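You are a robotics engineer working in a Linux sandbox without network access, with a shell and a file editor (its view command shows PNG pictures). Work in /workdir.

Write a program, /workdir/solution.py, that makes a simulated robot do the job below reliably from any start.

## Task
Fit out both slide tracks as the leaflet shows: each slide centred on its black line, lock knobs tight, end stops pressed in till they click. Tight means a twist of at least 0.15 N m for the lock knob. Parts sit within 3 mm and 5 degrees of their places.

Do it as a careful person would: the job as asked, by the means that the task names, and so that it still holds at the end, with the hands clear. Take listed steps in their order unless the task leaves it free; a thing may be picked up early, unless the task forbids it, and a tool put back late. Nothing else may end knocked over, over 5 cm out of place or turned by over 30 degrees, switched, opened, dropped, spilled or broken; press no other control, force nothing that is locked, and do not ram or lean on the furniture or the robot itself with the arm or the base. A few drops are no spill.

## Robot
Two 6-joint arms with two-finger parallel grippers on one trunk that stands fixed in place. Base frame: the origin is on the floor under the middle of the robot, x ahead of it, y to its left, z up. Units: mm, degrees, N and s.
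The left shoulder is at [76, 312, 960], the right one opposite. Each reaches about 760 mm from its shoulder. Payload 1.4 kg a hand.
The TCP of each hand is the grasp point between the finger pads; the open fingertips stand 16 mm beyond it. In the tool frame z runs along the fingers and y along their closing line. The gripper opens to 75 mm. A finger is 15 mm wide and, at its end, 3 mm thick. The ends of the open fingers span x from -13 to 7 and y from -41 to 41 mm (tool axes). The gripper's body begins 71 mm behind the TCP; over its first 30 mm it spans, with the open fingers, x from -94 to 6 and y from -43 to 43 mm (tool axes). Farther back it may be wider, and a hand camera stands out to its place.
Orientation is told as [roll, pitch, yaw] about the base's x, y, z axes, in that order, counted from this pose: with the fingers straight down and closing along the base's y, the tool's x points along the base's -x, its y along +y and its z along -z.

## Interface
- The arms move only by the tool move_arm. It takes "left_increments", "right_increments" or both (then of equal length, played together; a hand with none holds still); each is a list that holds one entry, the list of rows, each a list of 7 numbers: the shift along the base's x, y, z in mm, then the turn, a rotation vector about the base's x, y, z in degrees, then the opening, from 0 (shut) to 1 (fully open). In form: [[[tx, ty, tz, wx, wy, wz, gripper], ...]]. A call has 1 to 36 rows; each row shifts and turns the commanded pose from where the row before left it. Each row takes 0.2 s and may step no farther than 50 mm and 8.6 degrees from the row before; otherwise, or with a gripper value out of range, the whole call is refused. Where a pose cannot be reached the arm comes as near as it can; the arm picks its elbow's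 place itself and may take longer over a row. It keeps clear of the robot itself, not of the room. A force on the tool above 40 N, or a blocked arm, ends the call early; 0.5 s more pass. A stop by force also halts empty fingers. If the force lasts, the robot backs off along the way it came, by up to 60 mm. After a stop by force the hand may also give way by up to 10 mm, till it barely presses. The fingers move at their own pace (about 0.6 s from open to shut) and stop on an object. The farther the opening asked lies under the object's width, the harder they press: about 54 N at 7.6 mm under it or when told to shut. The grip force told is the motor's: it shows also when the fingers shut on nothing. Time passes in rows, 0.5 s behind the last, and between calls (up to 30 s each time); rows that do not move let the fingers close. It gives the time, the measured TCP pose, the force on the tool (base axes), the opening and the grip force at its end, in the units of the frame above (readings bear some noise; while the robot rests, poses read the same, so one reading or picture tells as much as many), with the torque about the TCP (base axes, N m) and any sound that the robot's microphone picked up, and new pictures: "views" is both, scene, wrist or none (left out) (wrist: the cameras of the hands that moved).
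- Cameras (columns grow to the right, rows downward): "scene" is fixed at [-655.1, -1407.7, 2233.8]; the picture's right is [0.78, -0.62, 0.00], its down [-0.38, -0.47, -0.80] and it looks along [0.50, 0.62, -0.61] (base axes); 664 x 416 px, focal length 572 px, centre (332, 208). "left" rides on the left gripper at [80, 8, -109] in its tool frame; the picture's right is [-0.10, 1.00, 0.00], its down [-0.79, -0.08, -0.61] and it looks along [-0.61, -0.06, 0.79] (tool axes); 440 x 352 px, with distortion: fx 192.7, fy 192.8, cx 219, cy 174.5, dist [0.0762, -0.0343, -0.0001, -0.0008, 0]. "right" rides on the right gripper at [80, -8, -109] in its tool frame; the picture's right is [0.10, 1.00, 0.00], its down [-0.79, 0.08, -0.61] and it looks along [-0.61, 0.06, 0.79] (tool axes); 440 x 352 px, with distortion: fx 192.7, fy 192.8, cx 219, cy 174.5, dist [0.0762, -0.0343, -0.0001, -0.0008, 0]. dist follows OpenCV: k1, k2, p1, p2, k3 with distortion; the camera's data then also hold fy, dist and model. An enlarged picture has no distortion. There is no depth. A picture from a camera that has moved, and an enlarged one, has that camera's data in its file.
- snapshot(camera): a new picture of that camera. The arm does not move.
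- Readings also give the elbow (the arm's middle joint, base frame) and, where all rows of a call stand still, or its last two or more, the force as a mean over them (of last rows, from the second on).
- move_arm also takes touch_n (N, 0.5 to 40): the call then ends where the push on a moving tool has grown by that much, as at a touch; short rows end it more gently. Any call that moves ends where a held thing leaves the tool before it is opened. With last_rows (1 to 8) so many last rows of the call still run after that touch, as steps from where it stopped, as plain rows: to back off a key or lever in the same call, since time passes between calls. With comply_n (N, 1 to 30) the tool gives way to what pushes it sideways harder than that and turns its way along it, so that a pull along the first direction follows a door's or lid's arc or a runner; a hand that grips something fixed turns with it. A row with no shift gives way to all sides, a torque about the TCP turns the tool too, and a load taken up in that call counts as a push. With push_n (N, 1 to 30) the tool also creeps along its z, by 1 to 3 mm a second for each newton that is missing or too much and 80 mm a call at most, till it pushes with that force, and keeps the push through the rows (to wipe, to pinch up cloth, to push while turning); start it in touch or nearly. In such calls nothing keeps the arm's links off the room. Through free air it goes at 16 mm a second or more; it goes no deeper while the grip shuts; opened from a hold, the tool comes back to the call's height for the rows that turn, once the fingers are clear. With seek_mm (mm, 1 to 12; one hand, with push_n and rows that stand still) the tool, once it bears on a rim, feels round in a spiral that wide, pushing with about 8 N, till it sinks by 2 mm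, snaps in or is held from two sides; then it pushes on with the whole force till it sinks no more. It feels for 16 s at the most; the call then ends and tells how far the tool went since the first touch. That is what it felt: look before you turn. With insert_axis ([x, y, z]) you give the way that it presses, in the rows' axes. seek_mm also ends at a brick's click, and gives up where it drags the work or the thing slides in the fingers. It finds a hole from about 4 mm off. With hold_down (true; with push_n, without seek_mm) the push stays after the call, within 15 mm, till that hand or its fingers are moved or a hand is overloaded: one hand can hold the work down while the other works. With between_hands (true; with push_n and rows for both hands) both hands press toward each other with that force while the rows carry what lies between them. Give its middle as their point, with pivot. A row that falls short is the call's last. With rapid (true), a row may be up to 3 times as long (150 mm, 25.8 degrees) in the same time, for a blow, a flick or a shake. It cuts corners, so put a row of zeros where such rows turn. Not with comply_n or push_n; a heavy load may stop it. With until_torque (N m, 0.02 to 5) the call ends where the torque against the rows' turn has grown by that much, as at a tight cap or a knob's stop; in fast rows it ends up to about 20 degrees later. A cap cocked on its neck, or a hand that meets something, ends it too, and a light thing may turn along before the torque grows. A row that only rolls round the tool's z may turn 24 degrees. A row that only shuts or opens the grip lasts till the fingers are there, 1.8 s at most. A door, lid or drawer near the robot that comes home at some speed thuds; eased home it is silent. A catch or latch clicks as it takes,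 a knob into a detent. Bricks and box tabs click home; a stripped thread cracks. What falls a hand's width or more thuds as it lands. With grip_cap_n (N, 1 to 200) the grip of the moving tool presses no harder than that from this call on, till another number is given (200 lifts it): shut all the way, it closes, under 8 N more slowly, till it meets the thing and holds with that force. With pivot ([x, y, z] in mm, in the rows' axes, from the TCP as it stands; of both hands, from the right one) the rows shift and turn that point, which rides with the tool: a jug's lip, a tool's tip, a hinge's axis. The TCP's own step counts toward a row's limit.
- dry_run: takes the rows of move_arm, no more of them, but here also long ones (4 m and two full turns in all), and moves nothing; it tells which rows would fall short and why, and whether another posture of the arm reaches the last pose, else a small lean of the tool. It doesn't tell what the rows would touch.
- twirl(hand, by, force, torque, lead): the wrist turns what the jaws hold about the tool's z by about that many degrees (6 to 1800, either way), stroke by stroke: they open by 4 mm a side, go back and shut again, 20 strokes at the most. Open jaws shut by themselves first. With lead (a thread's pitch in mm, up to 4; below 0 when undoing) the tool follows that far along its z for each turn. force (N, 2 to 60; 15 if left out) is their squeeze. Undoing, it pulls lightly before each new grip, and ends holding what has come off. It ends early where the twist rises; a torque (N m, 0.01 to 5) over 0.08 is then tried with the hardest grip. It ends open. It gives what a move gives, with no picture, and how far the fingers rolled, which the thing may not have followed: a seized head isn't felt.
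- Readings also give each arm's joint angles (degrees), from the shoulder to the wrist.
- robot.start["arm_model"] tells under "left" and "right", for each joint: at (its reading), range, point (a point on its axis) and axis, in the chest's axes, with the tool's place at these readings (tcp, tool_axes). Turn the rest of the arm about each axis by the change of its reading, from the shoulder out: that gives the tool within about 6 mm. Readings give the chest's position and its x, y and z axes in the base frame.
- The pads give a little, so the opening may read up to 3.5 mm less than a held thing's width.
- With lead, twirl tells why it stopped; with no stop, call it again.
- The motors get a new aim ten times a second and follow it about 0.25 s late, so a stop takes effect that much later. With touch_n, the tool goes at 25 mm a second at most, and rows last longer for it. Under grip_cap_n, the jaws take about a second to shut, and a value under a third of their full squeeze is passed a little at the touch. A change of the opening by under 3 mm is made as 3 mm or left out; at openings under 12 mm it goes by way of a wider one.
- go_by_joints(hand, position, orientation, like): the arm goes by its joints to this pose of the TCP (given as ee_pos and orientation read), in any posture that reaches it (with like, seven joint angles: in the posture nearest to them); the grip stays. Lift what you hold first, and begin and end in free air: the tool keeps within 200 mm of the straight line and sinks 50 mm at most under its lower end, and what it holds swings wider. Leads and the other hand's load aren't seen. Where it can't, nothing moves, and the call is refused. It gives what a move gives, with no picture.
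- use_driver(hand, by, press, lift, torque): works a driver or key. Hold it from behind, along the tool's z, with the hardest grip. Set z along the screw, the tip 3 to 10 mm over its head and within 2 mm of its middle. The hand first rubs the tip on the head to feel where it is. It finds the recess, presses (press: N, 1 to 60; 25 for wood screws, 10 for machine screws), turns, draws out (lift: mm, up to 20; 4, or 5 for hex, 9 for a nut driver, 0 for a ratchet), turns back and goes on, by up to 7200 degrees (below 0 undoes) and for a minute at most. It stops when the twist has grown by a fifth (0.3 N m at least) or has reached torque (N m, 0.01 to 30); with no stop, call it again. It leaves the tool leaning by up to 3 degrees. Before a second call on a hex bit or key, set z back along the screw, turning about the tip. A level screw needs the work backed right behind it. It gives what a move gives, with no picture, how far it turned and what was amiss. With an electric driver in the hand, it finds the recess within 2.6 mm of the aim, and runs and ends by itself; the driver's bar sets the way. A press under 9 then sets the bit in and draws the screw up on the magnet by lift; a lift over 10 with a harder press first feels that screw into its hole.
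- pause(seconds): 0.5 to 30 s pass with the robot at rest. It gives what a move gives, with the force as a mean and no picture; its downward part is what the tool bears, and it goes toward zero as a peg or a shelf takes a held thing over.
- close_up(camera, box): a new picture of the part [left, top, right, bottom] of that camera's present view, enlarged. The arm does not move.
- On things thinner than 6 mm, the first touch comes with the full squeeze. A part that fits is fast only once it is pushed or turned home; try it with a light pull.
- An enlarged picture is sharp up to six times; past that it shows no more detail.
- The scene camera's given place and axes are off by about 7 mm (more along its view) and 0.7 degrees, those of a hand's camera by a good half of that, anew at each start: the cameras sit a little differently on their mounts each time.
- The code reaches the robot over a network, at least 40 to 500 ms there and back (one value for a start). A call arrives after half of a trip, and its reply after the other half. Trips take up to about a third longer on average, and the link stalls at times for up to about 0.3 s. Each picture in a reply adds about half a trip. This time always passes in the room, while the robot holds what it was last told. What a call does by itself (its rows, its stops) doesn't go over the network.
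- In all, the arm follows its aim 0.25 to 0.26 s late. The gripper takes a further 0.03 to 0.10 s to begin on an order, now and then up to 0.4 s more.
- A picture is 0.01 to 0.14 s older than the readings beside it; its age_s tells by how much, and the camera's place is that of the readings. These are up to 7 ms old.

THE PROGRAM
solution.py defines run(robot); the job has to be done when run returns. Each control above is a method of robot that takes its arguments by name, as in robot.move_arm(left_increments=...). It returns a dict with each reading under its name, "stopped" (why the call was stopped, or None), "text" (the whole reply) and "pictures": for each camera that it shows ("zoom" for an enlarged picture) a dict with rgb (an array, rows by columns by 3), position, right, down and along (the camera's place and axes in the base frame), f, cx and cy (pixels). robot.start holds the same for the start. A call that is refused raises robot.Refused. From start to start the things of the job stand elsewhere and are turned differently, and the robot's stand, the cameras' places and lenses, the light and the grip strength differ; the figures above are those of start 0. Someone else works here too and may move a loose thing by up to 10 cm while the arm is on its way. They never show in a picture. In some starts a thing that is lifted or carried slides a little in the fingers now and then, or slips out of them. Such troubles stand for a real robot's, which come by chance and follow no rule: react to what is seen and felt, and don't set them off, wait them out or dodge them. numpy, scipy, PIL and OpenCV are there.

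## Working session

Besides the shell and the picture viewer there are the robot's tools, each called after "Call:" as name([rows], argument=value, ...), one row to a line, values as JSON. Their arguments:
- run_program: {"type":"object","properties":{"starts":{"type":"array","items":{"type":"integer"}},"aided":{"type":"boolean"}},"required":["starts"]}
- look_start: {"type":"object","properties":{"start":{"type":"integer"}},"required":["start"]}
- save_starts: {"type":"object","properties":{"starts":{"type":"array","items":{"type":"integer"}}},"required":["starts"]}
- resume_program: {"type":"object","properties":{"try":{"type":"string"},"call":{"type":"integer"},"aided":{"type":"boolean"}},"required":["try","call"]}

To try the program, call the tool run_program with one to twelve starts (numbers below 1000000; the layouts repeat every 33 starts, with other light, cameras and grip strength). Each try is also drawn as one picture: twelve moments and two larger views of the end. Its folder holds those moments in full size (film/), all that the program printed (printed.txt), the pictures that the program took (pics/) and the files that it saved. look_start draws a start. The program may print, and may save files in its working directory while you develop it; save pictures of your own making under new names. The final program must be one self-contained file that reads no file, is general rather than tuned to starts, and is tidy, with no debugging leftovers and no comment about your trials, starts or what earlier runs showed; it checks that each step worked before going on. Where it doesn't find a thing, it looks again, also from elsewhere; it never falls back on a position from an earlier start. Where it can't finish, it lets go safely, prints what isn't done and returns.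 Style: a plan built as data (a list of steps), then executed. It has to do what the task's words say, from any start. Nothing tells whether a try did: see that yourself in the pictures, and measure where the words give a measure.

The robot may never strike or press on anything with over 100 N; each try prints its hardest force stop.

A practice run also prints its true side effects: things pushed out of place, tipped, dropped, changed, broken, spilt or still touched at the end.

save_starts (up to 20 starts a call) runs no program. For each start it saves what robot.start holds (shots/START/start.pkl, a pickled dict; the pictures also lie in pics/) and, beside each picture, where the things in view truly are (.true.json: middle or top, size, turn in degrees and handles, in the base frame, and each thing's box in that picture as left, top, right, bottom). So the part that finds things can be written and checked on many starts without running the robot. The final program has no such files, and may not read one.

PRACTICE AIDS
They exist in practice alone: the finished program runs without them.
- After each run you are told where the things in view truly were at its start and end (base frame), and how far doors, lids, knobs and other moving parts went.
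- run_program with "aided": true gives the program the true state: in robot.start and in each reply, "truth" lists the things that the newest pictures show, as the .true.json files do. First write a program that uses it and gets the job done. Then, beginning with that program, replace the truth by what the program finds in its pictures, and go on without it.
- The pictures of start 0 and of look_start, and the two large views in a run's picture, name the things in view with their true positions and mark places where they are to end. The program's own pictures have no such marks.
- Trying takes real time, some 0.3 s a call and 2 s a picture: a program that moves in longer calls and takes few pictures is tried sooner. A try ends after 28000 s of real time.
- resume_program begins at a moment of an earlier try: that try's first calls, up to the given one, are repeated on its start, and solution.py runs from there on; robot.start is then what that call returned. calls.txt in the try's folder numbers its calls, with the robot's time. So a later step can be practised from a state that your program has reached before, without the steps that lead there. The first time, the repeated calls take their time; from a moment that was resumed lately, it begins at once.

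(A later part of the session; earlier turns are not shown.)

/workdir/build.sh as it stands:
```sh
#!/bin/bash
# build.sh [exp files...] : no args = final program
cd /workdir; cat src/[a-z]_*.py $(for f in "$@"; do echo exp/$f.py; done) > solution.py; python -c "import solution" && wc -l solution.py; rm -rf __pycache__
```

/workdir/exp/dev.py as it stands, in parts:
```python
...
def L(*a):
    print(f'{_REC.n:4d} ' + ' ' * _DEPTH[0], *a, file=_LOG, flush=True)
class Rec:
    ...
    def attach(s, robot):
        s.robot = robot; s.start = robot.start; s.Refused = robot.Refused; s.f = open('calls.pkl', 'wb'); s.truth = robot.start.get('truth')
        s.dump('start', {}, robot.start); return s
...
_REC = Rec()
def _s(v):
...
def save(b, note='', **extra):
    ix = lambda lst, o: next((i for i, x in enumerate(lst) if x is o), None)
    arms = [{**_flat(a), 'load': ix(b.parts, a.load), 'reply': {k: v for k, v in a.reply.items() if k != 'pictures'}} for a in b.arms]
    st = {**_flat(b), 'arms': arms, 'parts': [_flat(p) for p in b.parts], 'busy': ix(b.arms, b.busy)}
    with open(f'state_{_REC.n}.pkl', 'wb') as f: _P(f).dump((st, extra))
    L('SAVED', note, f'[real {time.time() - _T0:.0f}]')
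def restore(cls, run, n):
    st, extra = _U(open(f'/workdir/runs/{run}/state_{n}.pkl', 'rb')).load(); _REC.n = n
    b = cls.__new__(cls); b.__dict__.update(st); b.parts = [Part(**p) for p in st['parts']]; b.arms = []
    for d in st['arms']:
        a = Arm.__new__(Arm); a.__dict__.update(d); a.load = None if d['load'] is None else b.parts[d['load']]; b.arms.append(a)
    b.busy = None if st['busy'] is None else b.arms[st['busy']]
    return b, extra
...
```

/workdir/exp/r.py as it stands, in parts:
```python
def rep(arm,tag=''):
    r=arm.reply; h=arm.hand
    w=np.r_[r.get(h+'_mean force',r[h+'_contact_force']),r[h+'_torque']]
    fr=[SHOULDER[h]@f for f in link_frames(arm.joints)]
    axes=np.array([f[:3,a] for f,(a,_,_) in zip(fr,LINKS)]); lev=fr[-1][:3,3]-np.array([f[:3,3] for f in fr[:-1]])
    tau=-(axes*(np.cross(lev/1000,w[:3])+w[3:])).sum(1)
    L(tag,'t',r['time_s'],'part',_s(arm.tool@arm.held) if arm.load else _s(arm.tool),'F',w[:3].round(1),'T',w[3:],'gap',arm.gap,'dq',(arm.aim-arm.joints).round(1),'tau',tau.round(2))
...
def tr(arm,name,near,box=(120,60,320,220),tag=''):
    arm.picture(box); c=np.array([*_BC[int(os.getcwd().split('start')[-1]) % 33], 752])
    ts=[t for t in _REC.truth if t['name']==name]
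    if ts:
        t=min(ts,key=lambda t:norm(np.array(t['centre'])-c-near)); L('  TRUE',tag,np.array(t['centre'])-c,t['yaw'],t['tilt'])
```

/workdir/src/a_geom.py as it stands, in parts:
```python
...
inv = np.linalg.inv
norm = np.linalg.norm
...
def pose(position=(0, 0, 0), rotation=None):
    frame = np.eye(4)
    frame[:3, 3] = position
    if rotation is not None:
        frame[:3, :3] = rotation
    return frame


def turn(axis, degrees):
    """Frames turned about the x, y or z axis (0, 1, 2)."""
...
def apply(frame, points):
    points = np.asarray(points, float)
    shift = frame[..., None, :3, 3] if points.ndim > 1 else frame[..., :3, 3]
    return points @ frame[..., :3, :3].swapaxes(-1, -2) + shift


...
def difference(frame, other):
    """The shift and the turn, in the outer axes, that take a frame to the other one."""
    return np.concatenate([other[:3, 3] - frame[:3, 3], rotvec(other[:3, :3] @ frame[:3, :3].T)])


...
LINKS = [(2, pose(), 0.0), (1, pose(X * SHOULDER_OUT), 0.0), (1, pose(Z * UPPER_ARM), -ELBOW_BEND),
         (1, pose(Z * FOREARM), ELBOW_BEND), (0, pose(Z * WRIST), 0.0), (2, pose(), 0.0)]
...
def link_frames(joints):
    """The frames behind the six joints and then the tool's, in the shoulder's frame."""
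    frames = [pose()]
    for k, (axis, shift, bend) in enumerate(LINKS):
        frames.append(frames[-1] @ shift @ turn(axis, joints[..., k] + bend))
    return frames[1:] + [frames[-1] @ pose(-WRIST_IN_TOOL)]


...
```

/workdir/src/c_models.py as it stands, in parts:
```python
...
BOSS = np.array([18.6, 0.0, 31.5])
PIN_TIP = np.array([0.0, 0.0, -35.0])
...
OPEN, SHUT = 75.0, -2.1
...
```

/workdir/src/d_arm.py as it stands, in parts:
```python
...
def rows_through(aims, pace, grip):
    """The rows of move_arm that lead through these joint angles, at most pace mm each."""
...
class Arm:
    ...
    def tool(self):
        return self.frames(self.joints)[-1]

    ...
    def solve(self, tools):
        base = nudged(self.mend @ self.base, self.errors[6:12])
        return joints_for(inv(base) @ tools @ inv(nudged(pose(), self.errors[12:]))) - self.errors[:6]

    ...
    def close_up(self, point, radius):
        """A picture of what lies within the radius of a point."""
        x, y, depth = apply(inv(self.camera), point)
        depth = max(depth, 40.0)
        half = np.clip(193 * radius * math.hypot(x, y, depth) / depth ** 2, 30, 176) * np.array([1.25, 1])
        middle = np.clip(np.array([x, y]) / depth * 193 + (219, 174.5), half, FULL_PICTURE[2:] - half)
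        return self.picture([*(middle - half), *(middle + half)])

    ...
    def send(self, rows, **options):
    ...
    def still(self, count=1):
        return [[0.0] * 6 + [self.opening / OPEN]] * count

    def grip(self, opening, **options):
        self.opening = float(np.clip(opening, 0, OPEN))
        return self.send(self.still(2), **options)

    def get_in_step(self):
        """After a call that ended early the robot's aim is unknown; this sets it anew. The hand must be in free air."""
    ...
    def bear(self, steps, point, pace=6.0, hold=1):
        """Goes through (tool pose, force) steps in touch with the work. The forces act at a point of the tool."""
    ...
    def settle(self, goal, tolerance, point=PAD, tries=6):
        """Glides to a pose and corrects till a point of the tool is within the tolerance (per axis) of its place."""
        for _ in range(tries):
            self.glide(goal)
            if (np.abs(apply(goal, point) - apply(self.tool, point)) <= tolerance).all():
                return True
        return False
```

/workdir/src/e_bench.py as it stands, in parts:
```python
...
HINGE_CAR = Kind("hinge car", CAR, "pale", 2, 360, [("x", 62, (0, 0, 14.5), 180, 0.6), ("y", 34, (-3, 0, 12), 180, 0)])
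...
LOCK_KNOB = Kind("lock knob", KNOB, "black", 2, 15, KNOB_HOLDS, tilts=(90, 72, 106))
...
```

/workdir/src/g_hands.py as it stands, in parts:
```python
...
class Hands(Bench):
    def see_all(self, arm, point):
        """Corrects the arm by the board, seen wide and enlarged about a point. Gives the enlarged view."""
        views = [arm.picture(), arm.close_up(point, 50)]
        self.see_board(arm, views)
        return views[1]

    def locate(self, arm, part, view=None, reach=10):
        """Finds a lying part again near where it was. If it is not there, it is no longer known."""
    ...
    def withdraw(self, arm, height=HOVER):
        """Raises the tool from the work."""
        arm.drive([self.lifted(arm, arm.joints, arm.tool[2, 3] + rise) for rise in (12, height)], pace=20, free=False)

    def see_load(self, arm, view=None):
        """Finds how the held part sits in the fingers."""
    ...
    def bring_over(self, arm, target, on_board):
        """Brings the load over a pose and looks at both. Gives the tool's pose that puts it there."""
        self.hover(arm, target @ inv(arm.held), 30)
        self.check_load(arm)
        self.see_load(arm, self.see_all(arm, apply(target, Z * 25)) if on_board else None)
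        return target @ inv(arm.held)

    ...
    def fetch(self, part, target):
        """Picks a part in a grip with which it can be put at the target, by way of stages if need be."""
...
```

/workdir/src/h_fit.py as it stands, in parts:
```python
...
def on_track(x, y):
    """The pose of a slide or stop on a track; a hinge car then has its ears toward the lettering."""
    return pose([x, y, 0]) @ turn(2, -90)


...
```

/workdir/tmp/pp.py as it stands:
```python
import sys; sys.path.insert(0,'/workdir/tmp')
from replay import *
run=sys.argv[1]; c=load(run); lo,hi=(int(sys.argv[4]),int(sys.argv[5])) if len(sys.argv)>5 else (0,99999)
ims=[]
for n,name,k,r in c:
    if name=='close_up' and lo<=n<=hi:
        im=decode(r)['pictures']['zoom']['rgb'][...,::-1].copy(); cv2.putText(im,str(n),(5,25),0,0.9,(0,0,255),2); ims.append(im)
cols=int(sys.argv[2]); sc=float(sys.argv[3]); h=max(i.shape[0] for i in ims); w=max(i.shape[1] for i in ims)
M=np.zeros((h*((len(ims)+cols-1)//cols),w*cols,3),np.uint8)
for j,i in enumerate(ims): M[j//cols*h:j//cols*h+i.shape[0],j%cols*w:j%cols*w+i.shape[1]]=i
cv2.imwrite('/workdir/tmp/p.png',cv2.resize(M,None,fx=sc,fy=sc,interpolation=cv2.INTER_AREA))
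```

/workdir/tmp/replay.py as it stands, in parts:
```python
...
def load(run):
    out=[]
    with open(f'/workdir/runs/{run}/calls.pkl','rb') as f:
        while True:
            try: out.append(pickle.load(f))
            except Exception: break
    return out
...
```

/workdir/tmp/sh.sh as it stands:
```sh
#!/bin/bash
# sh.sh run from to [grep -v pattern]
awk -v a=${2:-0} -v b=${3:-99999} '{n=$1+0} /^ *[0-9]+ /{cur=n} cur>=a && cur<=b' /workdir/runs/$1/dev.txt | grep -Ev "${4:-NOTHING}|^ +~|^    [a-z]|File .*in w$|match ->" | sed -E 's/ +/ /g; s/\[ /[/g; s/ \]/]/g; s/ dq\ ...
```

View /workdir/tmp/p.png

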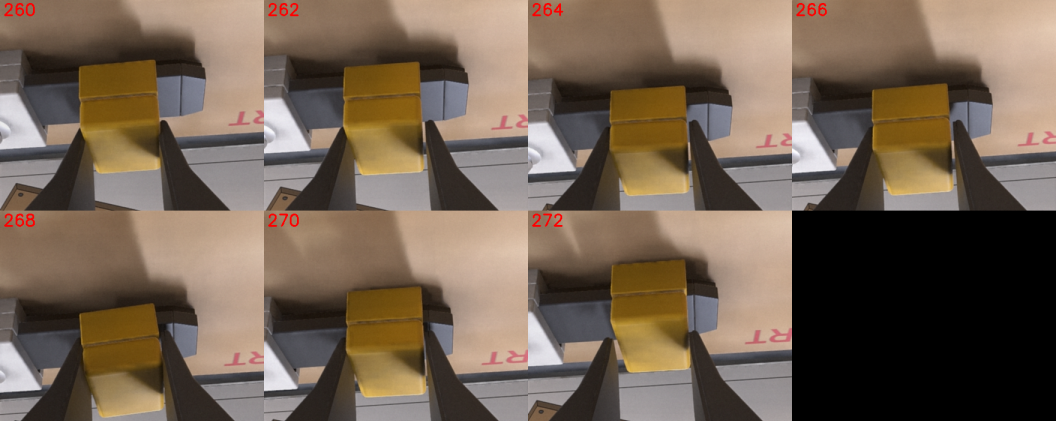

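```bash
cd /workdir; cat > exp/p4.py <<'E'
def run(robot):
    _REC.attach(robot); b,ex=restore(Fitter,'014_start1',272); arm=b.arms[1]; target=ex['target']
    try:
        N=(48,128,15); BX=(160,90,280,186)
        arm.grip(36); b.withdraw(arm,25); arm.in_step=False; arm.get_in_step()
        part=arm.load; arm.load=None; part.frame=pose([48,128,1.4])@turn(2,90)
        b.locate(arm,part,b.see_all(arm,part.middle))
        arm.grip(0); save(b,'over',target=target)
        tip=np.array([0,0,16.]); R=arm.tool[:3,:3]
        def at(z): return pose([49,128,z],R)@pose(-tip)
        arm.settle(at(31),1.5,tip); rep(arm,'over'); tr(arm,'end stop',N,BX)
        arm.bear([(at(24),0*Z)],tip,pace=4,hold=2); rep(arm,'touch')
        for f in (4,7,10,13,16,19):
            arm.bear([(at(24-0.55*f),-f*Z)],tip,pace=12,hold=2); rep(arm,f'f{f}'); tr(arm,'end stop',N,BX)
        save(b,'pressed',target=target)
    except Exception: L(traceback.format_exc())
E
./build.sh dev r p4
```

```text
1615 solution.py
```

Call:
resume_program(try="014_start1", call=272, aided=true)

```text
start 1: the program ran to its end; ended at 566 s after 23 calls; force stops 0; side effects: track stop2 is still touched; picture: runs/015_start1/film.png
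truly, at the start (base frame, mm): snap slide middle [353.0, -298.0, 752.0], turned -95.0 degrees; hinge car middle [391.0, -221.0, 762.0], turned 42.0 degrees; eye slide middle [528.0, -456.0, 760.0], turned -33.0 degrees; snap slide middle [414.0, -460.0, 752.0], turned -140.0 degrees; hinge car middle [405.0, -379.0, 762.0], turned 22.0 degrees; eye slide middle [636.0, -348.0, 760.0], turned -76.0 degrees; lock knob middle [637.0, 364.0, 752.0], turned 74.0 degrees; lock knob middle [693.0, 260.0, 752.0], turned 75.0 degrees; end stop middle [422.0, 96.0, 751.0], turned 139.0 degrees; end stop middle [490.0, 256.0, 751.0], turned -148.0 degrees; end stop middle [548.0, 230.0, 751.0], turned 146.0 degrees; end stop middle [558.0, 335.0, 751.0], turned -123.0 degrees
truly, at the end (base frame, mm): snap slide middle [609.0, 24.0, 764.0], turned -90.0 degrees; eye slide middle [528.0, -456.0, 760.0], turned -33.0 degrees; snap slide middle [414.0, -460.0, 752.0], turned -140.0 degrees; hinge car middle [405.0, -379.0, 762.0], turned 22.0 degrees; eye slide middle [636.0, -348.0, 760.0], turned -76.0 degrees; lock knob middle [637.0, 364.0, 752.0], turned 74.0 degrees; lock knob middle [693.0, 260.0, 752.0], turned 75.0 degrees; end stop middle [608.0, 78.0, 764.0], turned 90.0 degrees; slide track leaflet middle [779.0, -39.0, 873.0], turned -89.0 degrees; webbing roll middle [800.0, 300.0, 753.0], turned 180.0 degrees; hood bow middle [540.0, -579.0, 836.0], turned 0.0 degrees; hood bow middle [540.0, -651.0, 836.0], turned 0.0 degrees
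```

```bash
cd /workdir; W=200 bash tmp/sh.sh 015_start1 0 999 " dr |drive|'stops so far': 3}"; python tmp/pp.py 015_start1 4 0.6
```

```text
 273 grip 36 -> True gap 36.1 force 0.1 at[39.7 125. 38.1]
 277 note left Fit(0.93,455,[-132.5 -59.3 133.2][-92.8 -83.1 -52.5])  mend at tool [-0.88 0.78 0.24 -0.03 -0.02 0.06]
 277 locate left <end stop [48. 128. 1.4][0. 0. 90.]> View -> True <end stop [48. 128. 1.5][0. -0. 90.5]> last 0.82/167 TRUTH d[-0. 1. 0.1] yaw 90.0 tilt 0
 278 grip 0 -> True gap 0.0 force 42.0 at[36.3 126.8 51.8]
 278 SAVED over [real 23]
 281 settle -> True 
 281 over t 547.6 part [41.6 127.9 46.1][0.6 154.6 -0.9] F [-2.8 1.5 -0.3] T [-0.01 -0.02 -0.01] gap 0.0 dq [0.1 0.8 0.3 -0. -0.1 -0.3] tau [-0.14 -0.61 -0.91 -0.73 0.04 -0.07]
 282 TRUE [48. 127. 13.] 90.0 0
 283 touch t 550.2 part [42.4 127.3 42.5][0.6 154.4 -1.2] F [3. -1.5 0.8] T [0.03 0.03 -0.01] gap 0.0 dq [0.1 0.3 0.3 -0.4 0.1 0.1] tau [0.11 0.9 1.12 0.8 -0.02 0.04]
 284 f4 t 552.2 part [41.4 127.1 39.7][0.7 154.7 -1.4] F [-1.9 1.1 3.7] T [0.03 0.01 -0.01] gap 0.0 dq [0.1 1.8 1.2 0.9 0.1 0.] tau [-0.13 1.76 0.64 -0.2 0.09 -0.06]
 285 TRUE [48. 127. 13.] 90.0 1
 286 f7 t 554.7 part [40.2 126.4 38.][0.8 155. -1.2] F [-0.1 -0.2 7.8] T [0.07 0.12 -0.02] gap 0.0 dq [0.1 2.9 2.3 1.5 0.3 0.1] tau [0.13 4.33 2.47 0.53 0.03 -0.01]
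 287 TRUE [48. 127. 13.] 90.0 4
 288 f10 t 557.2 part [39.6 126.4 35.9][0.7 155. -1.5] F [0.1 -0.5 11.9] T [0.06 0.09 0.] gap 0.0 dq [0.1 4.4 2.3 3. 0.4 0.2] tau [0.23 6.75 3.96 0.99 0.03 0.03]
 289 TRUE [48. 127. 13.] 90.0 4
 290 f13 t 559.6 part [39.2 126.3 34.4][0.8 155. -1.5] F [0.5 -0.7 14.6] T [0.07 0.12 0.] gap 0.0 dq [0.1 5.6 2.7 4.3 0.5 0.1] tau [0.25 8.34 4.96 1.29 0.04 0.05]
 291 TRUE [48. 127. 13.] 90.0 4
 292 f16 t 562.3 part [38.1 125.8 32.9][0.9 155.3 -1.4] F [-0.3 -0. 16.2] T [0.11 0.14 0.] gap 0.0 dq [0.2 6.7 3.8 4.8 0.7 0.2] tau [0.11 9.06 5.15 1.14 0.12 0.01]
 293 TRUE [48. 127. 13.] 90.0 4
 294 f19 t 564.7 part [37.3 126.7 29.4][1. 155.4 -1.5] F [1.5 -1.5 20.] T [0.11 0.22 0.06] gap 0.0 dq [0.1 8. 3.7 6.5 0.8 0.1] tau [0.39 11.48 6.93 1.89 0.04 0.14]
 295 TRUE [48. 128. 12.] 90.0 0
 295 SAVED pressed [real 41]
```

View /workdir/tmp/p.png

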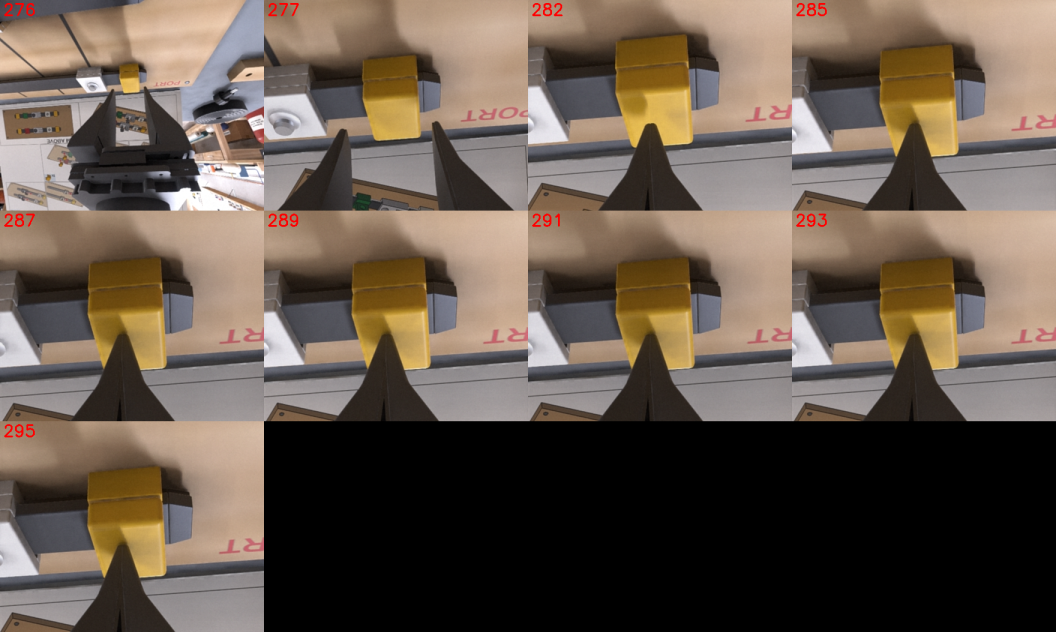

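```bash
cd /workdir; grep ">>" runs/015_start1/dev.txt | grep -v "{'stops so far': 3}"; python - <<'E'
import sys; sys.path.insert(0,'tmp')
from replay import *
c=load('015_start1')
for n,name,k,r in c:
    if n==294: print(r['text'][-600:]); print(list(r))
E
```

```text
 294  >> move_arm {'heard': 'snap', 'stops so far': 3}
0.0, 50.0, 35.7, 98.2, 21.9]
left_elbow: [294.9, 192.1, 1073.1]
right_ee_pos: [217.3, -455.9, 992.0]
right_orientation: [0.0, -10.2, -45.1]
right_contact_force: [0.7, -0.7, -1.0]
right_mean force: [0.22, 0.08, 0.31]
right_torque: [0.0, -0.03, 0.01]
right_finger_gap: 45.1
right_finger_force: 0.1
right_joint angles: [-44.8, -10.8, 0.0, 110.7, 69.9, 90.0, 0.2]
right_elbow: [39.1, -279.0, 1219.0]
left joints allow a turn about the tool's z of: [140.0, -90.0]
chest position: [-0.2, -0.1, 959.9]
chest axes: [[1.0, 0.0, 0.0004], [0.0, 1.0, 0.0001], [-0.0004, -0.0001, 1.0]]
heard: snap
stops so far: 3
['stopped', 'text', 'time_s', 'left_ee_pos', 'left_orientation', 'left_contact_force', 'left_mean force', 'left_torque', 'left_finger_gap', 'left_finger_force', 'left_joint angles', 'left_elbow', 'right_ee_pos', 'right_orientation', 'right_contact_force', 'right_mean force', 'right_torque', 'right_finger_gap', 'right_finger_force', 'right_joint angles', 'right_elbow', "left joints allow a turn about the tool's z of", 'chest position', 'chest axes', 'heard', 'stops so far', 'truth', 'pictures']
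```

```bash
cd /workdir; cat > exp/p5.py <<'E'
def run(robot):
    _REC.attach(robot); b,ex=restore(Fitter,'015_start1',295); arm=b.arms[1]; target=ex['target']
    try:
        N=(48,128,15); BX=(160,90,280,186)
        tip=np.array([0,0,16.]); R=arm.tool[:3,:3]
        def at(z): return pose([49,128,z],R)@pose(-tip)
        def reset():
            b.withdraw(arm,25); arm.in_step=False; arm.get_in_step(); arm.settle(at(31),1.5,tip); arm.bear([(at(23),0*Z)],tip,pace=4,hold=1)
        def dist(): return np.round(difference(link_frames(arm.joints)[-1],link_frames(arm.aim)[-1]))
        L(dist())
        for i in range(2):
            arm.send(arm.still(8),push_n=30,insert_axis=[0,0,-1]); rep(arm,'push_n'); 
        arm.send(arm.still(3)); rep(arm,'after'); tr(arm,'end stop',N,BX)
        arm.bear([(at(24),0*Z)],tip,pace=40,hold=2); rep(arm,'unwound')
        reset()
        for f in (22,26,30,34):
            ok=arm.bear([(at(23-0.55*f),-f*Z)],tip,pace=45,hold=2); rep(arm,f'f{f}'); L(dist())
            if ok: arm.bear([(at(23),0*Z)],tip,pace=45,hold=1); rep(arm,f'f0')
            else: reset()
    except Exception: L(traceback.format_exc())
E
./build.sh dev r p5
```

```text
1619 solution.py
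```

Call:
resume_program(try="015_start1", call=295, aided=true)

```text
start 1: the program ran to its end; ended at 637 s after 39 calls; force stops 1, the hardest at 40 N; side effects: track stop2 is still touched; picture: runs/016_start1/film.png
truly, at the start (base frame, mm): snap slide middle [353.0, -298.0, 752.0], turned -95.0 degrees; hinge car middle [391.0, -221.0, 762.0], turned 42.0 degrees; eye slide middle [528.0, -456.0, 760.0], turned -33.0 degrees; snap slide middle [414.0, -460.0, 752.0], turned -140.0 degrees; hinge car middle [405.0, -379.0, 762.0], turned 22.0 degrees; eye slide middle [636.0, -348.0, 760.0], turned -76.0 degrees; lock knob middle [637.0, 364.0, 752.0], turned 74.0 degrees; lock knob middle [693.0, 260.0, 752.0], turned 75.0 degrees; end stop middle [422.0, 96.0, 751.0], turned 139.0 degrees; end stop middle [490.0, 256.0, 751.0], turned -148.0 degrees; end stop middle [548.0, 230.0, 751.0], turned 146.0 degrees; end stop middle [558.0, 335.0, 751.0], turned -123.0 degrees
truly, at the end (base frame, mm): snap slide middle [609.0, 24.0, 764.0], turned -90.0 degrees; eye slide middle [528.0, -456.0, 760.0], turned -33.0 degrees; snap slide middle [414.0, -460.0, 752.0], turned -140.0 degrees; hinge car middle [405.0, -379.0, 762.0], turned 22.0 degrees; eye slide middle [636.0, -348.0, 760.0], turned -76.0 degrees; lock knob middle [637.0, 364.0, 752.0], turned 74.0 degrees; lock knob middle [693.0, 260.0, 752.0], turned 75.0 degrees; end stop middle [608.0, 78.0, 764.0], turned 90.0 degrees; slide track leaflet middle [779.0, -39.0, 873.0], turned -89.0 degrees; webbing roll middle [800.0, 300.0, 753.0], turned 180.0 degrees; hood bow middle [540.0, -579.0, 836.0], turned 0.0 degrees; hood bow middle [540.0, -651.0,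 836.0], turned 0.0 degrees
```

```bash
cd /workdir; W=200 bash tmp/sh.sh 016_start1 0 999 " dr |drive|\{'stops so far': [0-9]}"
```

```text
 295 [-70. 31. -99. 7. 17. -0.]
 296 push_n t 568.0 part [38.7 125.7 27.1][1. 155.4 -1.5] F [-3.7 1.3 23.9] T [0.14 0.26 -0.01] gap 0.0 dq [0.1 7.3 4.8 6.2 0.8 0.1] tau [0.21 12.73 6.57 0.83 0.12 -0.04]
 297 push_n t 571.1 part [41.9 126.3 34.6][1. 154.3 -1.3] F [-3.4 1.1 11.5] T [0.19 0.39 0.05] gap 0.0 dq [0.1 8.2 4.4 6.6 1.4 -0.1] tau [0.15 5.6 2.46 -0.24 0.08 -0.04]
 298 after t 572.6 part [41.8 126.3 34.6][1.1 154.3 -1.3] F [-2.4 0.7 17.1] T [0.16 0.36 0.05] gap 0.0 dq [0.1 8.3 4.3 6.7 1.3 -0.1] tau [0.17 9.02 4.67 0.54 0.1 0.01]
 299 TRUE [48. 128. 12.] 90.0 0
 300 unwound t 575.7 part [115.6 95.8 82.6][-0.5 138.2 -9.6] F [-8.9 3.9 0.] T [0.01 0. 0.] gap 0.0 dq [0.2 -2.9 9. 12.1 1. -0.3] tau [0.01 -0.96 -1.92 -1.85 0.06 -0.15]
 301 >> move_arm {'stopped': 'stopped in row 4 (left hand): the force on the tool passed its limit at 40 N (the readings are from after the stop); the commanded pose is now the measured one', 'left ha
 302 >> go_by_joints {'stops so far': '4, the hardest at 40 N'}
 303 >> move_arm {'stops so far': '4, the hardest at 40 N'}
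 304 >> move_arm {'stops so far': '4, the hardest at 40 N'}
 305 >> move_arm {'stops so far': '4, the hardest at 40 N'}
 306 >> move_arm {'stops so far': '4, the hardest at 40 N'}
 307 >> move_arm {'stops so far': '4, the hardest at 40 N'}
 307 settle -> True 
 308 >> move_arm {'stops so far': '4, the hardest at 40 N'}
 309 >> move_arm {'stops so far': '4, the hardest at 40 N'}
 309 f22 t 592.5 part [35.7 126.1 27.6][1.6 156.9 -1.9] F [1. -0.6 22.9] T [0.13 0.22 0.03] gap 0.0 dq [0.1 9. 5.1 6.2 0.6 0.1] tau [0.06 12.95 7.56 1.82 0.12 0.08]
 309 [-81. 37. -112. 8. 19. -0.]
 310 >> move_arm {'stops so far': '4, the hardest at 40 N'}
 310 f0 t 594.5 part [41.4 128.8 40.8][1. 155.5 -1.7] F [-5.9 2.9 1.1] T [-0.02 0.01 0.01] gap 0.0 dq [-0. 0.7 -0.7 0. -0.1 -0.1] tau [-0.19 -0.37 -1.37 -1.41 0.05 -0.1]
 311 >> move_arm {'stopped': 'stopped in row 7 (left hand): the arm was blocked (hand on something outside); the commanded pose is now the measured one', 'stops so far': '5, the hardest at 40 N', 'sto
 311 f26 t 597.0 part [39.2 126.9 37.5][1.2 155.1 -2.] F [1.2 -0.9 26.] T [0.02 0. 0.05] gap 0.0 dq [0. 0. 0. 0. 0. 0.] tau [0.15 15.06 9.07 2.56 0.14 0.16]
 311 [0. 0. 0. 0. 0. 0.]
 312 >> move_arm {'stops so far': '5, the hardest at 40 N'}
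 313 >> go_by_joints {'stops so far': '5, the hardest at 40 N'}
 314 >> move_arm {'stops so far': '5, the hardest at 40 N'}
 315 >> move_arm {'stops so far': '5, the hardest at 40 N'}
 316 >> move_arm {'stops so far': '5, the hardest at 40 N'}
 317 >> move_arm {'stops so far': '5, the hardest at 40 N'}
 318 >> move_arm {'stops so far': '5, the hardest at 40 N'}
 319 >> move_arm {'stops so far': '5, the hardest at 40 N'}
 319 settle -> False 
 320 >> move_arm {'stops so far': '5, the hardest at 40 N'}
 321 >> move_arm {'stopped': 'stopped in row 7 (left hand): the arm was blocked (hand on something outside); the commanded pose is now the measured one', 'stops so far': '6, the hardest at 40 N', 'sto
 321 f30 t 614.7 part [35.4 127.9 33.1][1.4 156.2 -1.4] F [-1.4 0.3 27.7] T [-0.01 0.01 0.] gap 0.0 dq [0. 0. 0. 0. 0. 0.] tau [0.2 15.52 8.75 1.93 0.11 0.08]
 321 [0. 0. 0. 0. 0. 0.]
 322 >> move_arm {'stops so far': '6, the hardest at 40 N'}
 323 >> go_by_joints {'stops so far': '6, the hardest at 40 N'}
 324 >> move_arm {'stops so far': '6, the hardest at 40 N'}
 325 >> move_arm {'stops so far': '6, the hardest at 40 N'}
 325 settle -> True 
 326 >> move_arm {'stops so far': '6, the hardest at 40 N'}
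 327 >> move_arm {'stopped': 'stopped in row 8 (left hand): the arm was blocked (hand on something outside); the commanded pose is now the measured one', 'stops so far': '7, the hardest at 40 N', 'sto
 327 f34 t 625.5 part [38.4 127.3 29.][1.4 155.8 -1.5] F [3.3 -2.1 33.] T [0.04 -0.03 0.01] gap 0.0 dq [0. 0. 0. 0. 0. 0.] tau [0.36 19.51 12.02 3.65 0.15 0.17]
 327 [0. 0. 0. 0. 0. 0.]
 328 >> move_arm {'stops so far': '7, the hardest at 40 N'}
 329 >> go_by_joints {'stops so far': '7, the hardest at 40 N'}
 330 >> move_arm {'stops so far': '7, the hardest at 40 N'}
 331 >> move_arm {'stops so far': '7, the hardest at 40 N'}
 332 >> move_arm {'stops so far': '7, the hardest at 40 N'}
 333 >> move_arm {'stops so far': '7, the hardest at 40 N'}
 333 settle -> True 
 334 >> move_arm {'stops so far': '7, the hardest at 40 N'}
```

```bash
cd /workdir
cat > exp/k1.py <<'E'
def run(robot):
    _REC.attach(robot); b,ex=restore(Fitter,'010_start1',177)
    try:
        car=next(p for p in b.parts if p.kind is HINGE_CAR and p.track is not None); L(_s(car))
        car.frame=on_track(-48,car.frame[1,3])
        target=car.frame@pose(BOSS-PIN_TIP)
        part=min((p for p in b.parts if p.kind is LOCK_KNOB),key=lambda p:norm(p.middle))
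        c=b.fetch(part,target); arm=c.arm
        save(b,'picked',target=c.target)
        b.bring_over(arm,c.target,True); rep(arm,'over'); L('tip',apply(arm.tool@arm.held,PIN_TIP),'boss',apply(car.frame,BOSS))
        tool=c.target@inv(arm.held)
        arm.settle(pose(Z*6)@tool,1.5,apply(arm.held,PIN_TIP),tries=3)
        v=b.see_all(arm,apply(c.target,PIN_TIP)); b.see_load(arm); b.locate(arm,car,v); L('tip',apply(arm.tool@arm.held,PIN_TIP),'boss',apply(car.frame,BOSS))
        arm.close_up(apply(c.target,PIN_TIP),15)
        save(b,'over',target=c.target)
    except Exception: L(traceback.format_exc())
E
./build.sh dev r k1
```

```text
1615 solution.py
```

Call:
resume_program(try="010_start1", call=177, aided=true)

```text
start 1: the program ran to its end; ended at 436 s after 36 calls; force stops 0; side effects: track knob1 is still touched; picture: runs/017_start1/film.png
truly, at the start (base frame, mm): snap slide middle [353.0, -298.0, 752.0], turned -95.0 degrees; hinge car middle [391.0, -221.0, 762.0], turned 42.0 degrees; eye slide middle [528.0, -456.0, 760.0], turned -33.0 degrees; snap slide middle [414.0, -460.0, 752.0], turned -140.0 degrees; hinge car middle [405.0, -379.0, 762.0], turned 22.0 degrees; eye slide middle [636.0, -348.0, 760.0], turned -76.0 degrees; lock knob middle [637.0, 364.0, 752.0], turned 74.0 degrees; lock knob middle [693.0, 260.0, 752.0], turned 75.0 degrees; end stop middle [422.0, 96.0, 751.0], turned 139.0 degrees; end stop middle [490.0, 256.0, 751.0], turned -148.0 degrees; end stop middle [548.0, 230.0, 751.0], turned 146.0 degrees; end stop middle [558.0, 335.0, 751.0], turned -123.0 degrees
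truly, at the end (base frame, mm): snap slide middle [353.0, -298.0, 752.0], turned -95.0 degrees; hinge car middle [512.0, -51.0, 774.0], turned -91.0 degrees; eye slide middle [528.0, -456.0, 760.0], turned -33.0 degrees; snap slide middle [414.0, -460.0, 752.0], turned -140.0 degrees; hinge car middle [405.0, -379.0, 762.0], turned 22.0 degrees; eye slide middle [636.0, -348.0, 760.0], turned -76.0 degrees; lock knob middle [637.0, 364.0, 752.0], turned 74.0 degrees; lock knob middle [513.0, -68.0, 809.0], turned 69.0 degrees; end stop middle [422.0, 96.0, 751.0], turned 139.0 degrees; end stop middle [558.0, 335.0, 751.0], turned -123.0 degrees; slide track leaflet middle [779.0, -39.0, 873.0], turned -89.0 degrees; hood bow middle [540.0, -579.0, 836.0], turned 0.0 degrees; hood bow middle [540.0, -651.0, 836.0], turned 0.0 degrees; thumb nut middle [378.0, -800.0, 750.0], turned -90.0 degrees
```

```bash
cd /workdir; W=200 bash tmp/sh.sh 017_start1 0 999; python tmp/pp.py 017_start1 3 0.8
```

```text
 177 <hinge car [-48.2 -1.6 -0.4][0. 0. -91.1]>
 177 PLAN <lock knob [145.6 307.7 0.2][12.2 91.4 -11.8]> left w 25.6 o 40 lean 43 > 45 to [-97.6 423.8 0.8][-61.9 73.7 61.9] False 3.6s
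 177 pick <lock knob [145.6 307.7 0.2][12.2 91.4 -11.8]> Carry { [real 197]
 178 dr r t365.0 q[-45. -10. 110. 70. -0. -1.] dp[0. -1.8 0.8] at[-341.9 -415.6 241.4] F[2.7, -1.1, 1.2] gap74.8
 179 dr l t369.7 q[-2. 59. 62. 9. 9. 10.] dp[0.5 -0.3 2.9] at[140.1 309. 54.7] F[-9.3, 0.4, 0.8] gap40.0
 180 locate left <lock knob [145.6 307.7 0.2][12.2 91.4 -11.8]> -> True <lock knob [148.7 304.6 -1.][12.2 90.6 -11.9]> last 0.77/155 TRUTH d[2.2 -1.7 -0.7] yaw 75.0 tilt 90
 181 dr l t372.5 q[-2. 62. 63. 5. 9. 9.] dp[-0.3 -0.6 1.5] at[142.4 305.6 29.] F[0.3, 0.1, 0.5] gap40.0
 182 dr l t374.5 q[-2. 65. 64. 2. 9. 10.] dp[-1.9 1. -1.1] at[140.8 307.2 4.4] F[-2.5, 1.0, 0.5] gap40.0
 183 dr l t375.9 q[-2. 65. 64. 2. 9. 10.] dp[-1.9 0.1 -1.] at[140.8 306.3 4.5] F[-4.7, 0.8, 0.7] gap40.0
 184 dr l t377.3 q[-2. 65. 63. 2. 9. 10.] dp[-0.4 1. -1.3] at[142.3 307.2 4.2] F[-4.9, 0.3, 0.7] gap40.0
 184 settle -> True 
 185 grip 0 -> True gap 23.2 force 54.4 at[144. 307.1 5.2]
 186 dr l t381.8 q[-2. 61. 62. 7. 9. 10.] dp[0.5 0.6 -4.4] at[144.6 307.6 45.8] F[0.2, -0.1, -1.5] gap23.2
 187 see_load left -> True [-0.6 -0.1 8.7][0.1 -45.6 0.1] -> [150.4 305.9 39.5][12.1 89.9 -11.9] last 0.28/139 TRUTH d[4.9 -0.4 1.6] yaw 74.0 tilt 90
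 187 }  
 187 put_down Carry { [real 215]
 188 dr l t388.9 q[-3. 34. 111. 22. -43. -80.] dp[-1.3 -1.7 -3.2] at[-100.1 415.6 33.4] F[0.7, 0.2, 0.5] gap23.2
 189 see_load left None -> True [-0.8 -0.2 9.1][0.2 -45.4 0.1] -> [-99.3 421.1 27.1][-62.1 74.4 61.9] last 0.30/138 TRUTH d[-2.7 3.3 0.3] yaw 168.0 tilt 91
 190 dr l t392.3 q[-3. 37. 112. 18. -43. -80.] dp[-0. -0.2 -1.2] at[-99. 416.7 10.6] F[0.0, -0.2, 1.4] gap23.2
 190 settle -> True 
 191 dr l t393.9 q[-3. 38. 113. 16. -44. -80.] dp[0.1 -0.9 0.4] at[-98.8 416.1 6.1] F[-0.2, -0.5, 1.3] gap23.2
 192 grip 39.60 -> True gap 39.3 force 0.1 at[-98.7 416.3 5.9]
 193 dr l t397.6 q[-3. 32. 111. 25. -44. -80.] dp[0.4 -0.3 -0.7] at[-98.3 416. 50.2] F[0.3, -0.5, -1.5] gap39.3
 194 locate left <lock knob [-97.4 422.9 0.2][-61.8 73.7 61.8]> None -> True <lock knob [-96.7 421.9 0.7][-61.5 73.8 61.6]> last 0.20/158 TRUTH d[-2.2 4.1 0.7] yaw 170.0 tilt 90
 194 }  
 194 PLAN <lock knob [-96.7 421.9 0.7][-61.5 73.8 61.6]> left w 25.6 o 40 lean 37 > 53 to [-48. -20.2 66.5][0. 0. -90.] True 1.0s
 194 pick <lock knob [-96.7 421.9 0.7][-61.5 73.8 61.6]> Carry { [real 232]
 195 dr l t405.4 q[28. 63. 63. 71. 28. -45.] dp[1.1 0.9 -1.] at[-94.6 428.1 51.9] F[0.1, -0.7, 0.7] gap39.3
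 196 locate left <lock knob [-96.7 421.9 0.7][-61.5 73.8 61.6]> -> True <lock knob [-97.4 418.7 -0.][-62.4 74.3 61.6]> last 0.83/109 TRUTH d[-2.8 0.9 0.1] yaw 170.0 tilt 90
 197 dr l t408.1 q[28. 66. 65. 68. 29. -45.] dp[-1. 0.2 -0.6] at[-97.4 424.4 28.4] F[-1.4, -0.3, 0.5] gap39.3
 198 dr l t410.1 q[28. 69. 63. 66. 29. -45.] dp[4.8 2.2 3.] at[-91.5 426.3 10.1] F[0.1, 0.0, 2.0] gap39.3
 199 dr l t411.6 q[27. 69. 64. 66. 29. -45.] dp[1.3 0.2 0.4] at[-95.1 424.4 7.4] F[0.3, 1.4, 2.8] gap39.1
 200 dr l t413.1 q[28. 69. 64. 66. 29. -45.] dp[-1.4 -0.3 0.7] at[-97.8 423.9 7.7] F[-1.8, -1.6, 1.4] gap39.3
 201 dr l t414.4 q[27. 69. 64. 66. 29. -45.] dp[-1.3 -1.5 0.5] at[-97.6 422.7 7.5] F[-3.9, -1.9, 2.5] gap39.3
 201 settle -> False 
 202 grip 0 -> True gap 23.2 force 55.0 at[-97.7 423. 7.6]
 203 dr l t418.1 q[27. 63. 65. 71. 29. -45.] dp[-1.2 -1.1 -2.9] at[-99. 421.9 49.6] F[3.1, 3.2, -2.5] gap23.2
 204 see_load left -> True [-1. -0.2 8.9][-0.2 -127.9 -0.3] -> [-99.9 417.1 43.3][-62.3 74.4 62.3] last 0.80/88 TRUTH d[-2.2 0.3 1.4] yaw 170.0 tilt 90
 204 }  
 204 SAVED picked [real 245]
 205 dr l t426.3 q[-31. 49. 72. 18. 42. 45.] dp[1.3 -0.3 -2.6] at[-46.5 -12.9 98.5] F[0.8, 0.2, 1.0] gap23.2
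 207 note left Fit(0.89,716,[36.1 -108. 121.][-90.8 5.2 -0.7])  mend at tool [0.05 1.06 0.55 0.08 -0.02 -0.03]
 207 see_load left View -> True [-1.2 -0.2 8.9][-0.2 -129. -0.4] -> [-45.2 -18.1 94.5][-0.7 0.1 -89.4] last 0.82/89 TRUTH d[0.6 -2.2 0.5] yaw 69.0 tilt 1
 207 over t 426.3 part [-45.2 -18.1 94.5][-0.7 0.1 -89.4] F [0.8 0.2 1.] T [0.04 0.02 0.01] gap 23.2 dq [-0. 0.4 1.4 -0.9 0.4 0.5] tau [-0.4 0.57 0.47 0.19 0.08 -0.02]
 207 tip [-45.55 -18.33 59.55] boss [-48. -20.17 31.5]
 208 dr l t430.4 q[-31. 51. 74. 14. 42. 45.] dp[0.2 1.6 -1.8] at[-47.6 -11. 75.4] F[0.9, 1.1, 1.2] gap23.2
 209 dr l t432.1 q[-32. 51. 73. 15. 42. 46.] dp[-0.1 -0.1 0.4] at[-47.9 -12.6 77.6] F[-1.6, 0.9, -1.0] gap23.2
 209 settle -> True 
 211 note left Fit(0.79,894,[38. -85.7 116.2][-91.4 6. -0.5])  mend at tool [0.66 -0.83 -0.47 0.22 0.11 0.08]
 212 see_load left -> True [-1.1 -0.2 9.][-0.2 -128.2 -0.5] -> [-46.6 -22.8 71.7][0.6 1. -90.] last 0.77/89 TRUTH d[0.3 -4.5 0.7] yaw 69.0 tilt 1
 212 locate left <hinge car [-48. -1.6 0.][0. 0. -90.]> View -> True <hinge car [-48. -4.1 0.4][-0. 0. -90.6]> last 0.85/375 TRUTH d[-0. -3.1 0.5] yaw -91.0 tilt 0
 212 tip [-46.75 -22.16 36.73] boss [-48.22 -22.68 31.87]
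 213 SAVED over [real 266]
```

View /workdir/tmp/p.png

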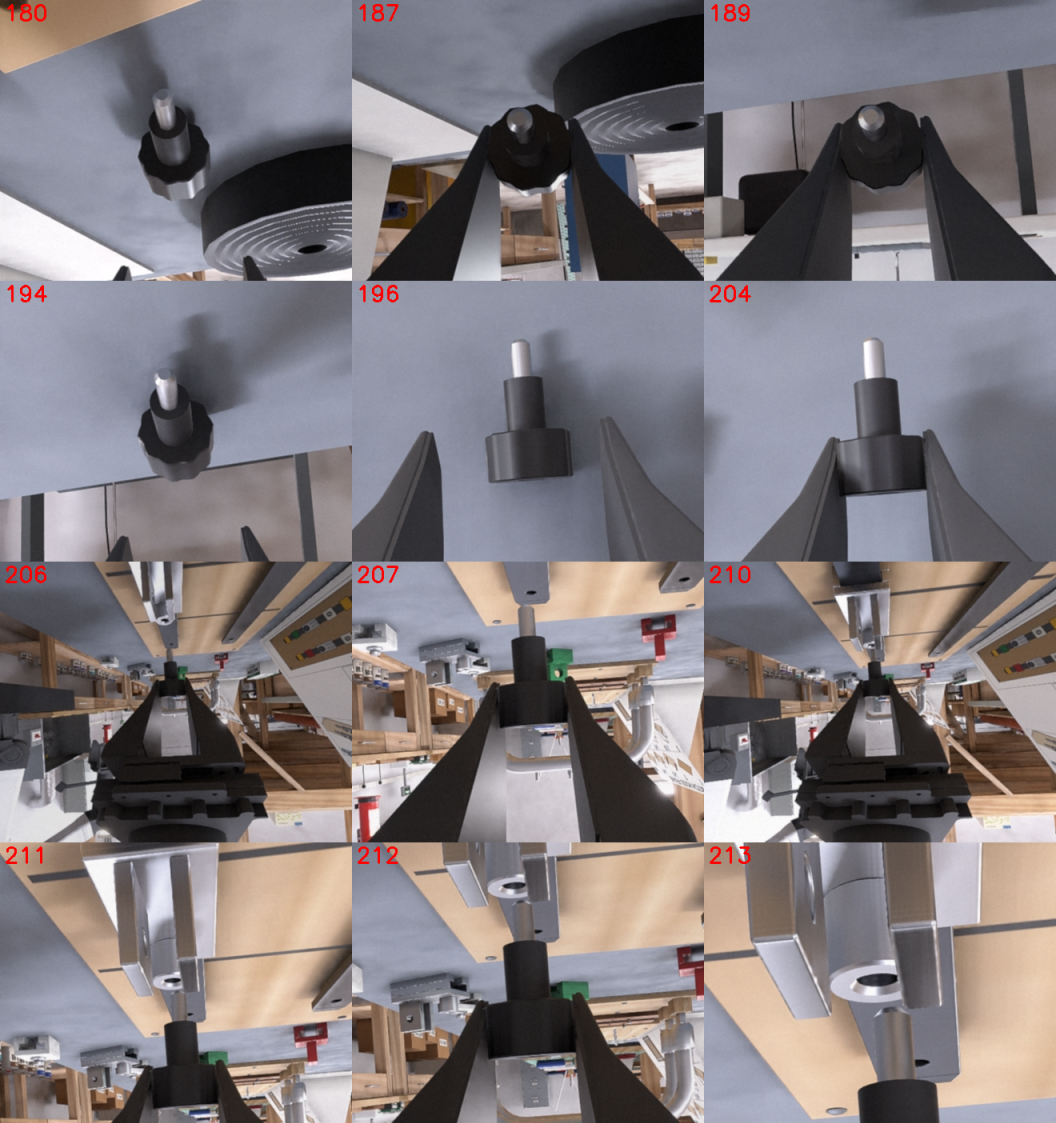

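```bash
cd /workdir; cat > exp/k2.py <<'E'
def creep(self, shift, point, moving=(1,3,4), hold=1):
    frames = self.frames(self.joints)
    lever = apply(frames[-1], point) - np.array([frame[:3, 3] for frame in frames[:-1]])
    axes = np.array([frame[:3, axis] for frame, (axis, _, _) in zip(frames, LINKS)])
    J=np.radians(np.cross(axes,lever)); moving=list(moving)
    dq=np.zeros(6); dq[moving]=np.linalg.solve(J[moving].T,shift)
    dq[norm(J*dq[:,None],axis=1)<0.35]=0
    lag=np.where(dq>0,self.lag[0],np.where(dq<0,self.lag[1],self.lag.mean(0)))
    q0=self.joints; p0=apply(self.tool,point); aim=q0+dq+lag
    rows=rows_through([self.aim,aim],20,self.opening/OPEN); self.aim=aim
    self.send(rows+self.still(hold))
    L('creep',np.round(shift,1),'err',(apply(self.tool,point)-p0-shift).round(1),'dq',dq,'errq',self.joints-q0-dq)
def run(robot):
    _REC.attach(robot); b,ex=restore(Fitter,'017_start1',213); arm=b.arms[1]
    try:
        tip=apply(arm.held,PIN_TIP); L(arm.lag); rng=np.random.default_rng(1)
        home=apply(arm.tool,tip)+Z*3
        for i in range(14):
            creep(arm,home+rng.uniform(-2,2,3)-apply(arm.tool,tip),tip)
        for i in range(6):
            creep(arm,np.zeros(3),tip)
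    except Exception: L(traceback.format_exc())
E
./build.sh dev r k2
```

```text
1621 solution.py
```

Call:
resume_program(try="017_start1", call=213)

```text
start 1: the program ran to its end; ended at 464 s after 20 calls; force stops 0; side effects: track knob1 is still touched; picture: runs/018_start1/film.png
truly, at the start (base frame, mm): snap slide middle [353.0, -298.0, 752.0], turned -95.0 degrees; hinge car middle [391.0, -221.0, 762.0], turned 42.0 degrees; eye slide middle [528.0, -456.0, 760.0], turned -33.0 degrees; snap slide middle [414.0, -460.0, 752.0], turned -140.0 degrees; hinge car middle [405.0, -379.0, 762.0], turned 22.0 degrees; eye slide middle [636.0, -348.0, 760.0], turned -76.0 degrees; lock knob middle [637.0, 364.0, 752.0], turned 74.0 degrees; lock knob middle [693.0, 260.0, 752.0], turned 75.0 degrees; end stop middle [422.0, 96.0, 751.0], turned 139.0 degrees; end stop middle [490.0, 256.0, 751.0], turned -148.0 degrees; end stop middle [548.0, 230.0, 751.0], turned 146.0 degrees; end stop middle [558.0, 335.0, 751.0], turned -123.0 degrees
truly, at the end (base frame, mm): snap slide middle [353.0, -298.0, 752.0], turned -95.0 degrees; hinge car middle [512.0, -51.0, 774.0], turned -91.0 degrees; eye slide middle [528.0, -456.0, 760.0], turned -33.0 degrees; snap slide middle [414.0, -460.0, 752.0], turned -140.0 degrees; hinge car middle [405.0, -379.0, 762.0], turned 22.0 degrees; eye slide middle [636.0, -348.0, 760.0], turned -76.0 degrees; lock knob middle [637.0, 364.0, 752.0], turned 74.0 degrees; lock knob middle [511.0, -66.0, 808.0], turned 69.0 degrees; end stop middle [490.0, 256.0, 751.0], turned -148.0 degrees; end stop middle [548.0, 230.0, 751.0], turned 146.0 degrees; end stop middle [558.0, 335.0, 751.0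], turned -123.0 degrees; slide track leaflet middle [779.0, -39.0, 873.0], turned -89.0 degrees; hood bow middle [540.0, -579.0, 836.0], turned 0.0 degrees; hood bow middle [540.0, -651.0, 836.0], turned 0.0 degrees; thumb nut middle [378.0, -800.0, 750.0], turned -90.0 degrees
```

```bash
cd /workdir; W=200 bash tmp/sh.sh 018_start1 0 999
```

```text
 213 [[0.03 0.76 0.75 0.14 0.44 0.35]
 [-0.16 -0.62 -0.73 -0.59 -0.44 -0.36]]
 214 creep [0. 1.8 1.6] err [1. -0.3 -1.5] dq [0. -0.34 0. 0.58 -0.51 0.] errq [0.01 0.19 0.06 -0.45 -0.04 0.04]
 215 creep [0.7 -2.3 2.6] err [0.9 -0. -0.9] dq [0. -0.13 0. -0.44 0.48 0.] errq [-0.05 0.07 0.06 -0.28 -0.28 0.04]
 216 creep [-1.4 0.4 1.4] err [0.9 -0.4 -1.5] dq [0. -0.22 0. 0.47 0.12 0.] errq [0.03 0.22 0.05 -0.46 0.05 -0.03]
 217 creep [-4.1 1.7 1.4] err [0.1 -0.1 -2.8] dq [0. -0.36 0. 1.27 0.2 0.] errq [-0.04 0.36 -0.04 -0.23 -0.09 -0.03]
 218 creep [1.1 0.2 1.9] err [-1. 0.9 -2.5] dq [0. -0.25 0. 0. -0.26 0.] errq [-0.02 0.16 0.16 0.03 -0.1 0.05]
 219 creep [1.5 -3.5 2.9] err [1.1 -0.9 -0.] dq [0. -0.07 0. -0.83 0.67 0.] errq [-0.02 0.17 -0.2 -0.19 0.01 0.02]
 220 creep [-2.1 1.4 1.4] err [-1.2 0.2 -2.7] dq [0. -0.31 0. 0.85 0. 0.] errq [-0.04 0.27 0.04 -0.04 -0.04 -0.14]
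 221 creep [1.5 0.7 3.7] err [-0.8 0.8 -3.] dq [0. -0.5 0. 0.24 -0.45 0.] errq [-0.02 0.17 0.27 -0.21 -0.12 0.05]
 222 creep [3.5 0.1 1.2] err [1.1 -0.4 -1.3] dq [0. -0.13 0. -0.46 -0.62 0.] errq [-0.1 -0.02 0.42 -0.84 -0.4 -0.1]
 223 creep [-3.9 -1.8 3.1] err [1.6 0.3 -2.2] dq [0. -0.27 0. 0.5 1.12 0.] errq [0.02 0.34 -0.16 -0.22 -0.27 0.08]
 224 creep [-0.7 -0.5 0.8] err [0.6 0.5 -0.8] dq [0. -0.06 0. 0. 0.25 0.] errq [-0.01 0.04 0.04 -0.02 -0.25 -0.01]
 225 creep [0.5 1.5 1.9] err [-0.4 1. -3.1] dq [0. -0.36 0. 0.45 -0.48 0.] errq [0.01 0.29 0.04 -0.02 -0.18 -0.06]
 226 creep [-2.5 -1.4 1.3] err [0.3 -0.5 -0.8] dq [0. -0.07 0. 0.23 0.77 0.] errq [-0.05 0.1 0.05 -0.29 -0.04 0.]
 227 creep [-0.2 1. 2.4] err [-0. 1.2 -3.6] dq [0. -0.38 0. 0.49 -0.24 0.] errq [0. 0.28 0.16 -0.2 -0.29 -0.01]
 228 creep [0. 0. 0.] err [-0.9 0.5 -2.2] dq [0. 0. 0. 0. 0. 0.] errq [0.01 0.09 0.35 -0.31 0.08 0.04]
 229 creep [0. 0. 0.] err [-0.3 -0.5 0.1] dq [0. 0. 0. 0. 0. 0.] errq [-0.05 0.03 -0.09 0.09 0.03 0.05]
 230 creep [0. 0. 0.] err [-0. 0. -0.1] dq [0. 0. 0. 0. 0. 0.] errq [0. 0.01 0.01 -0.02 0. 0.]
 231 creep [0. 0. 0.] err [-0.1 0. -0.] dq [0. 0. 0. 0. 0. 0.] errq [-0.01 -0.02 0.04 -0.02 -0. -0.01]
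 232 creep [0. 0. 0.] err [-0.2 -0.2 0.1] dq [0. 0. 0. 0. 0. 0.] errq [-0.03 -0.03 0.03 -0.02 -0.02 -0.03]
 233 creep [0. 0. 0.] err [-0.1 0. -0.] dq [0. 0. 0. 0. 0. 0.] errq [-0.01 -0.02 0.04 -0.02 -0. -0.01]
```

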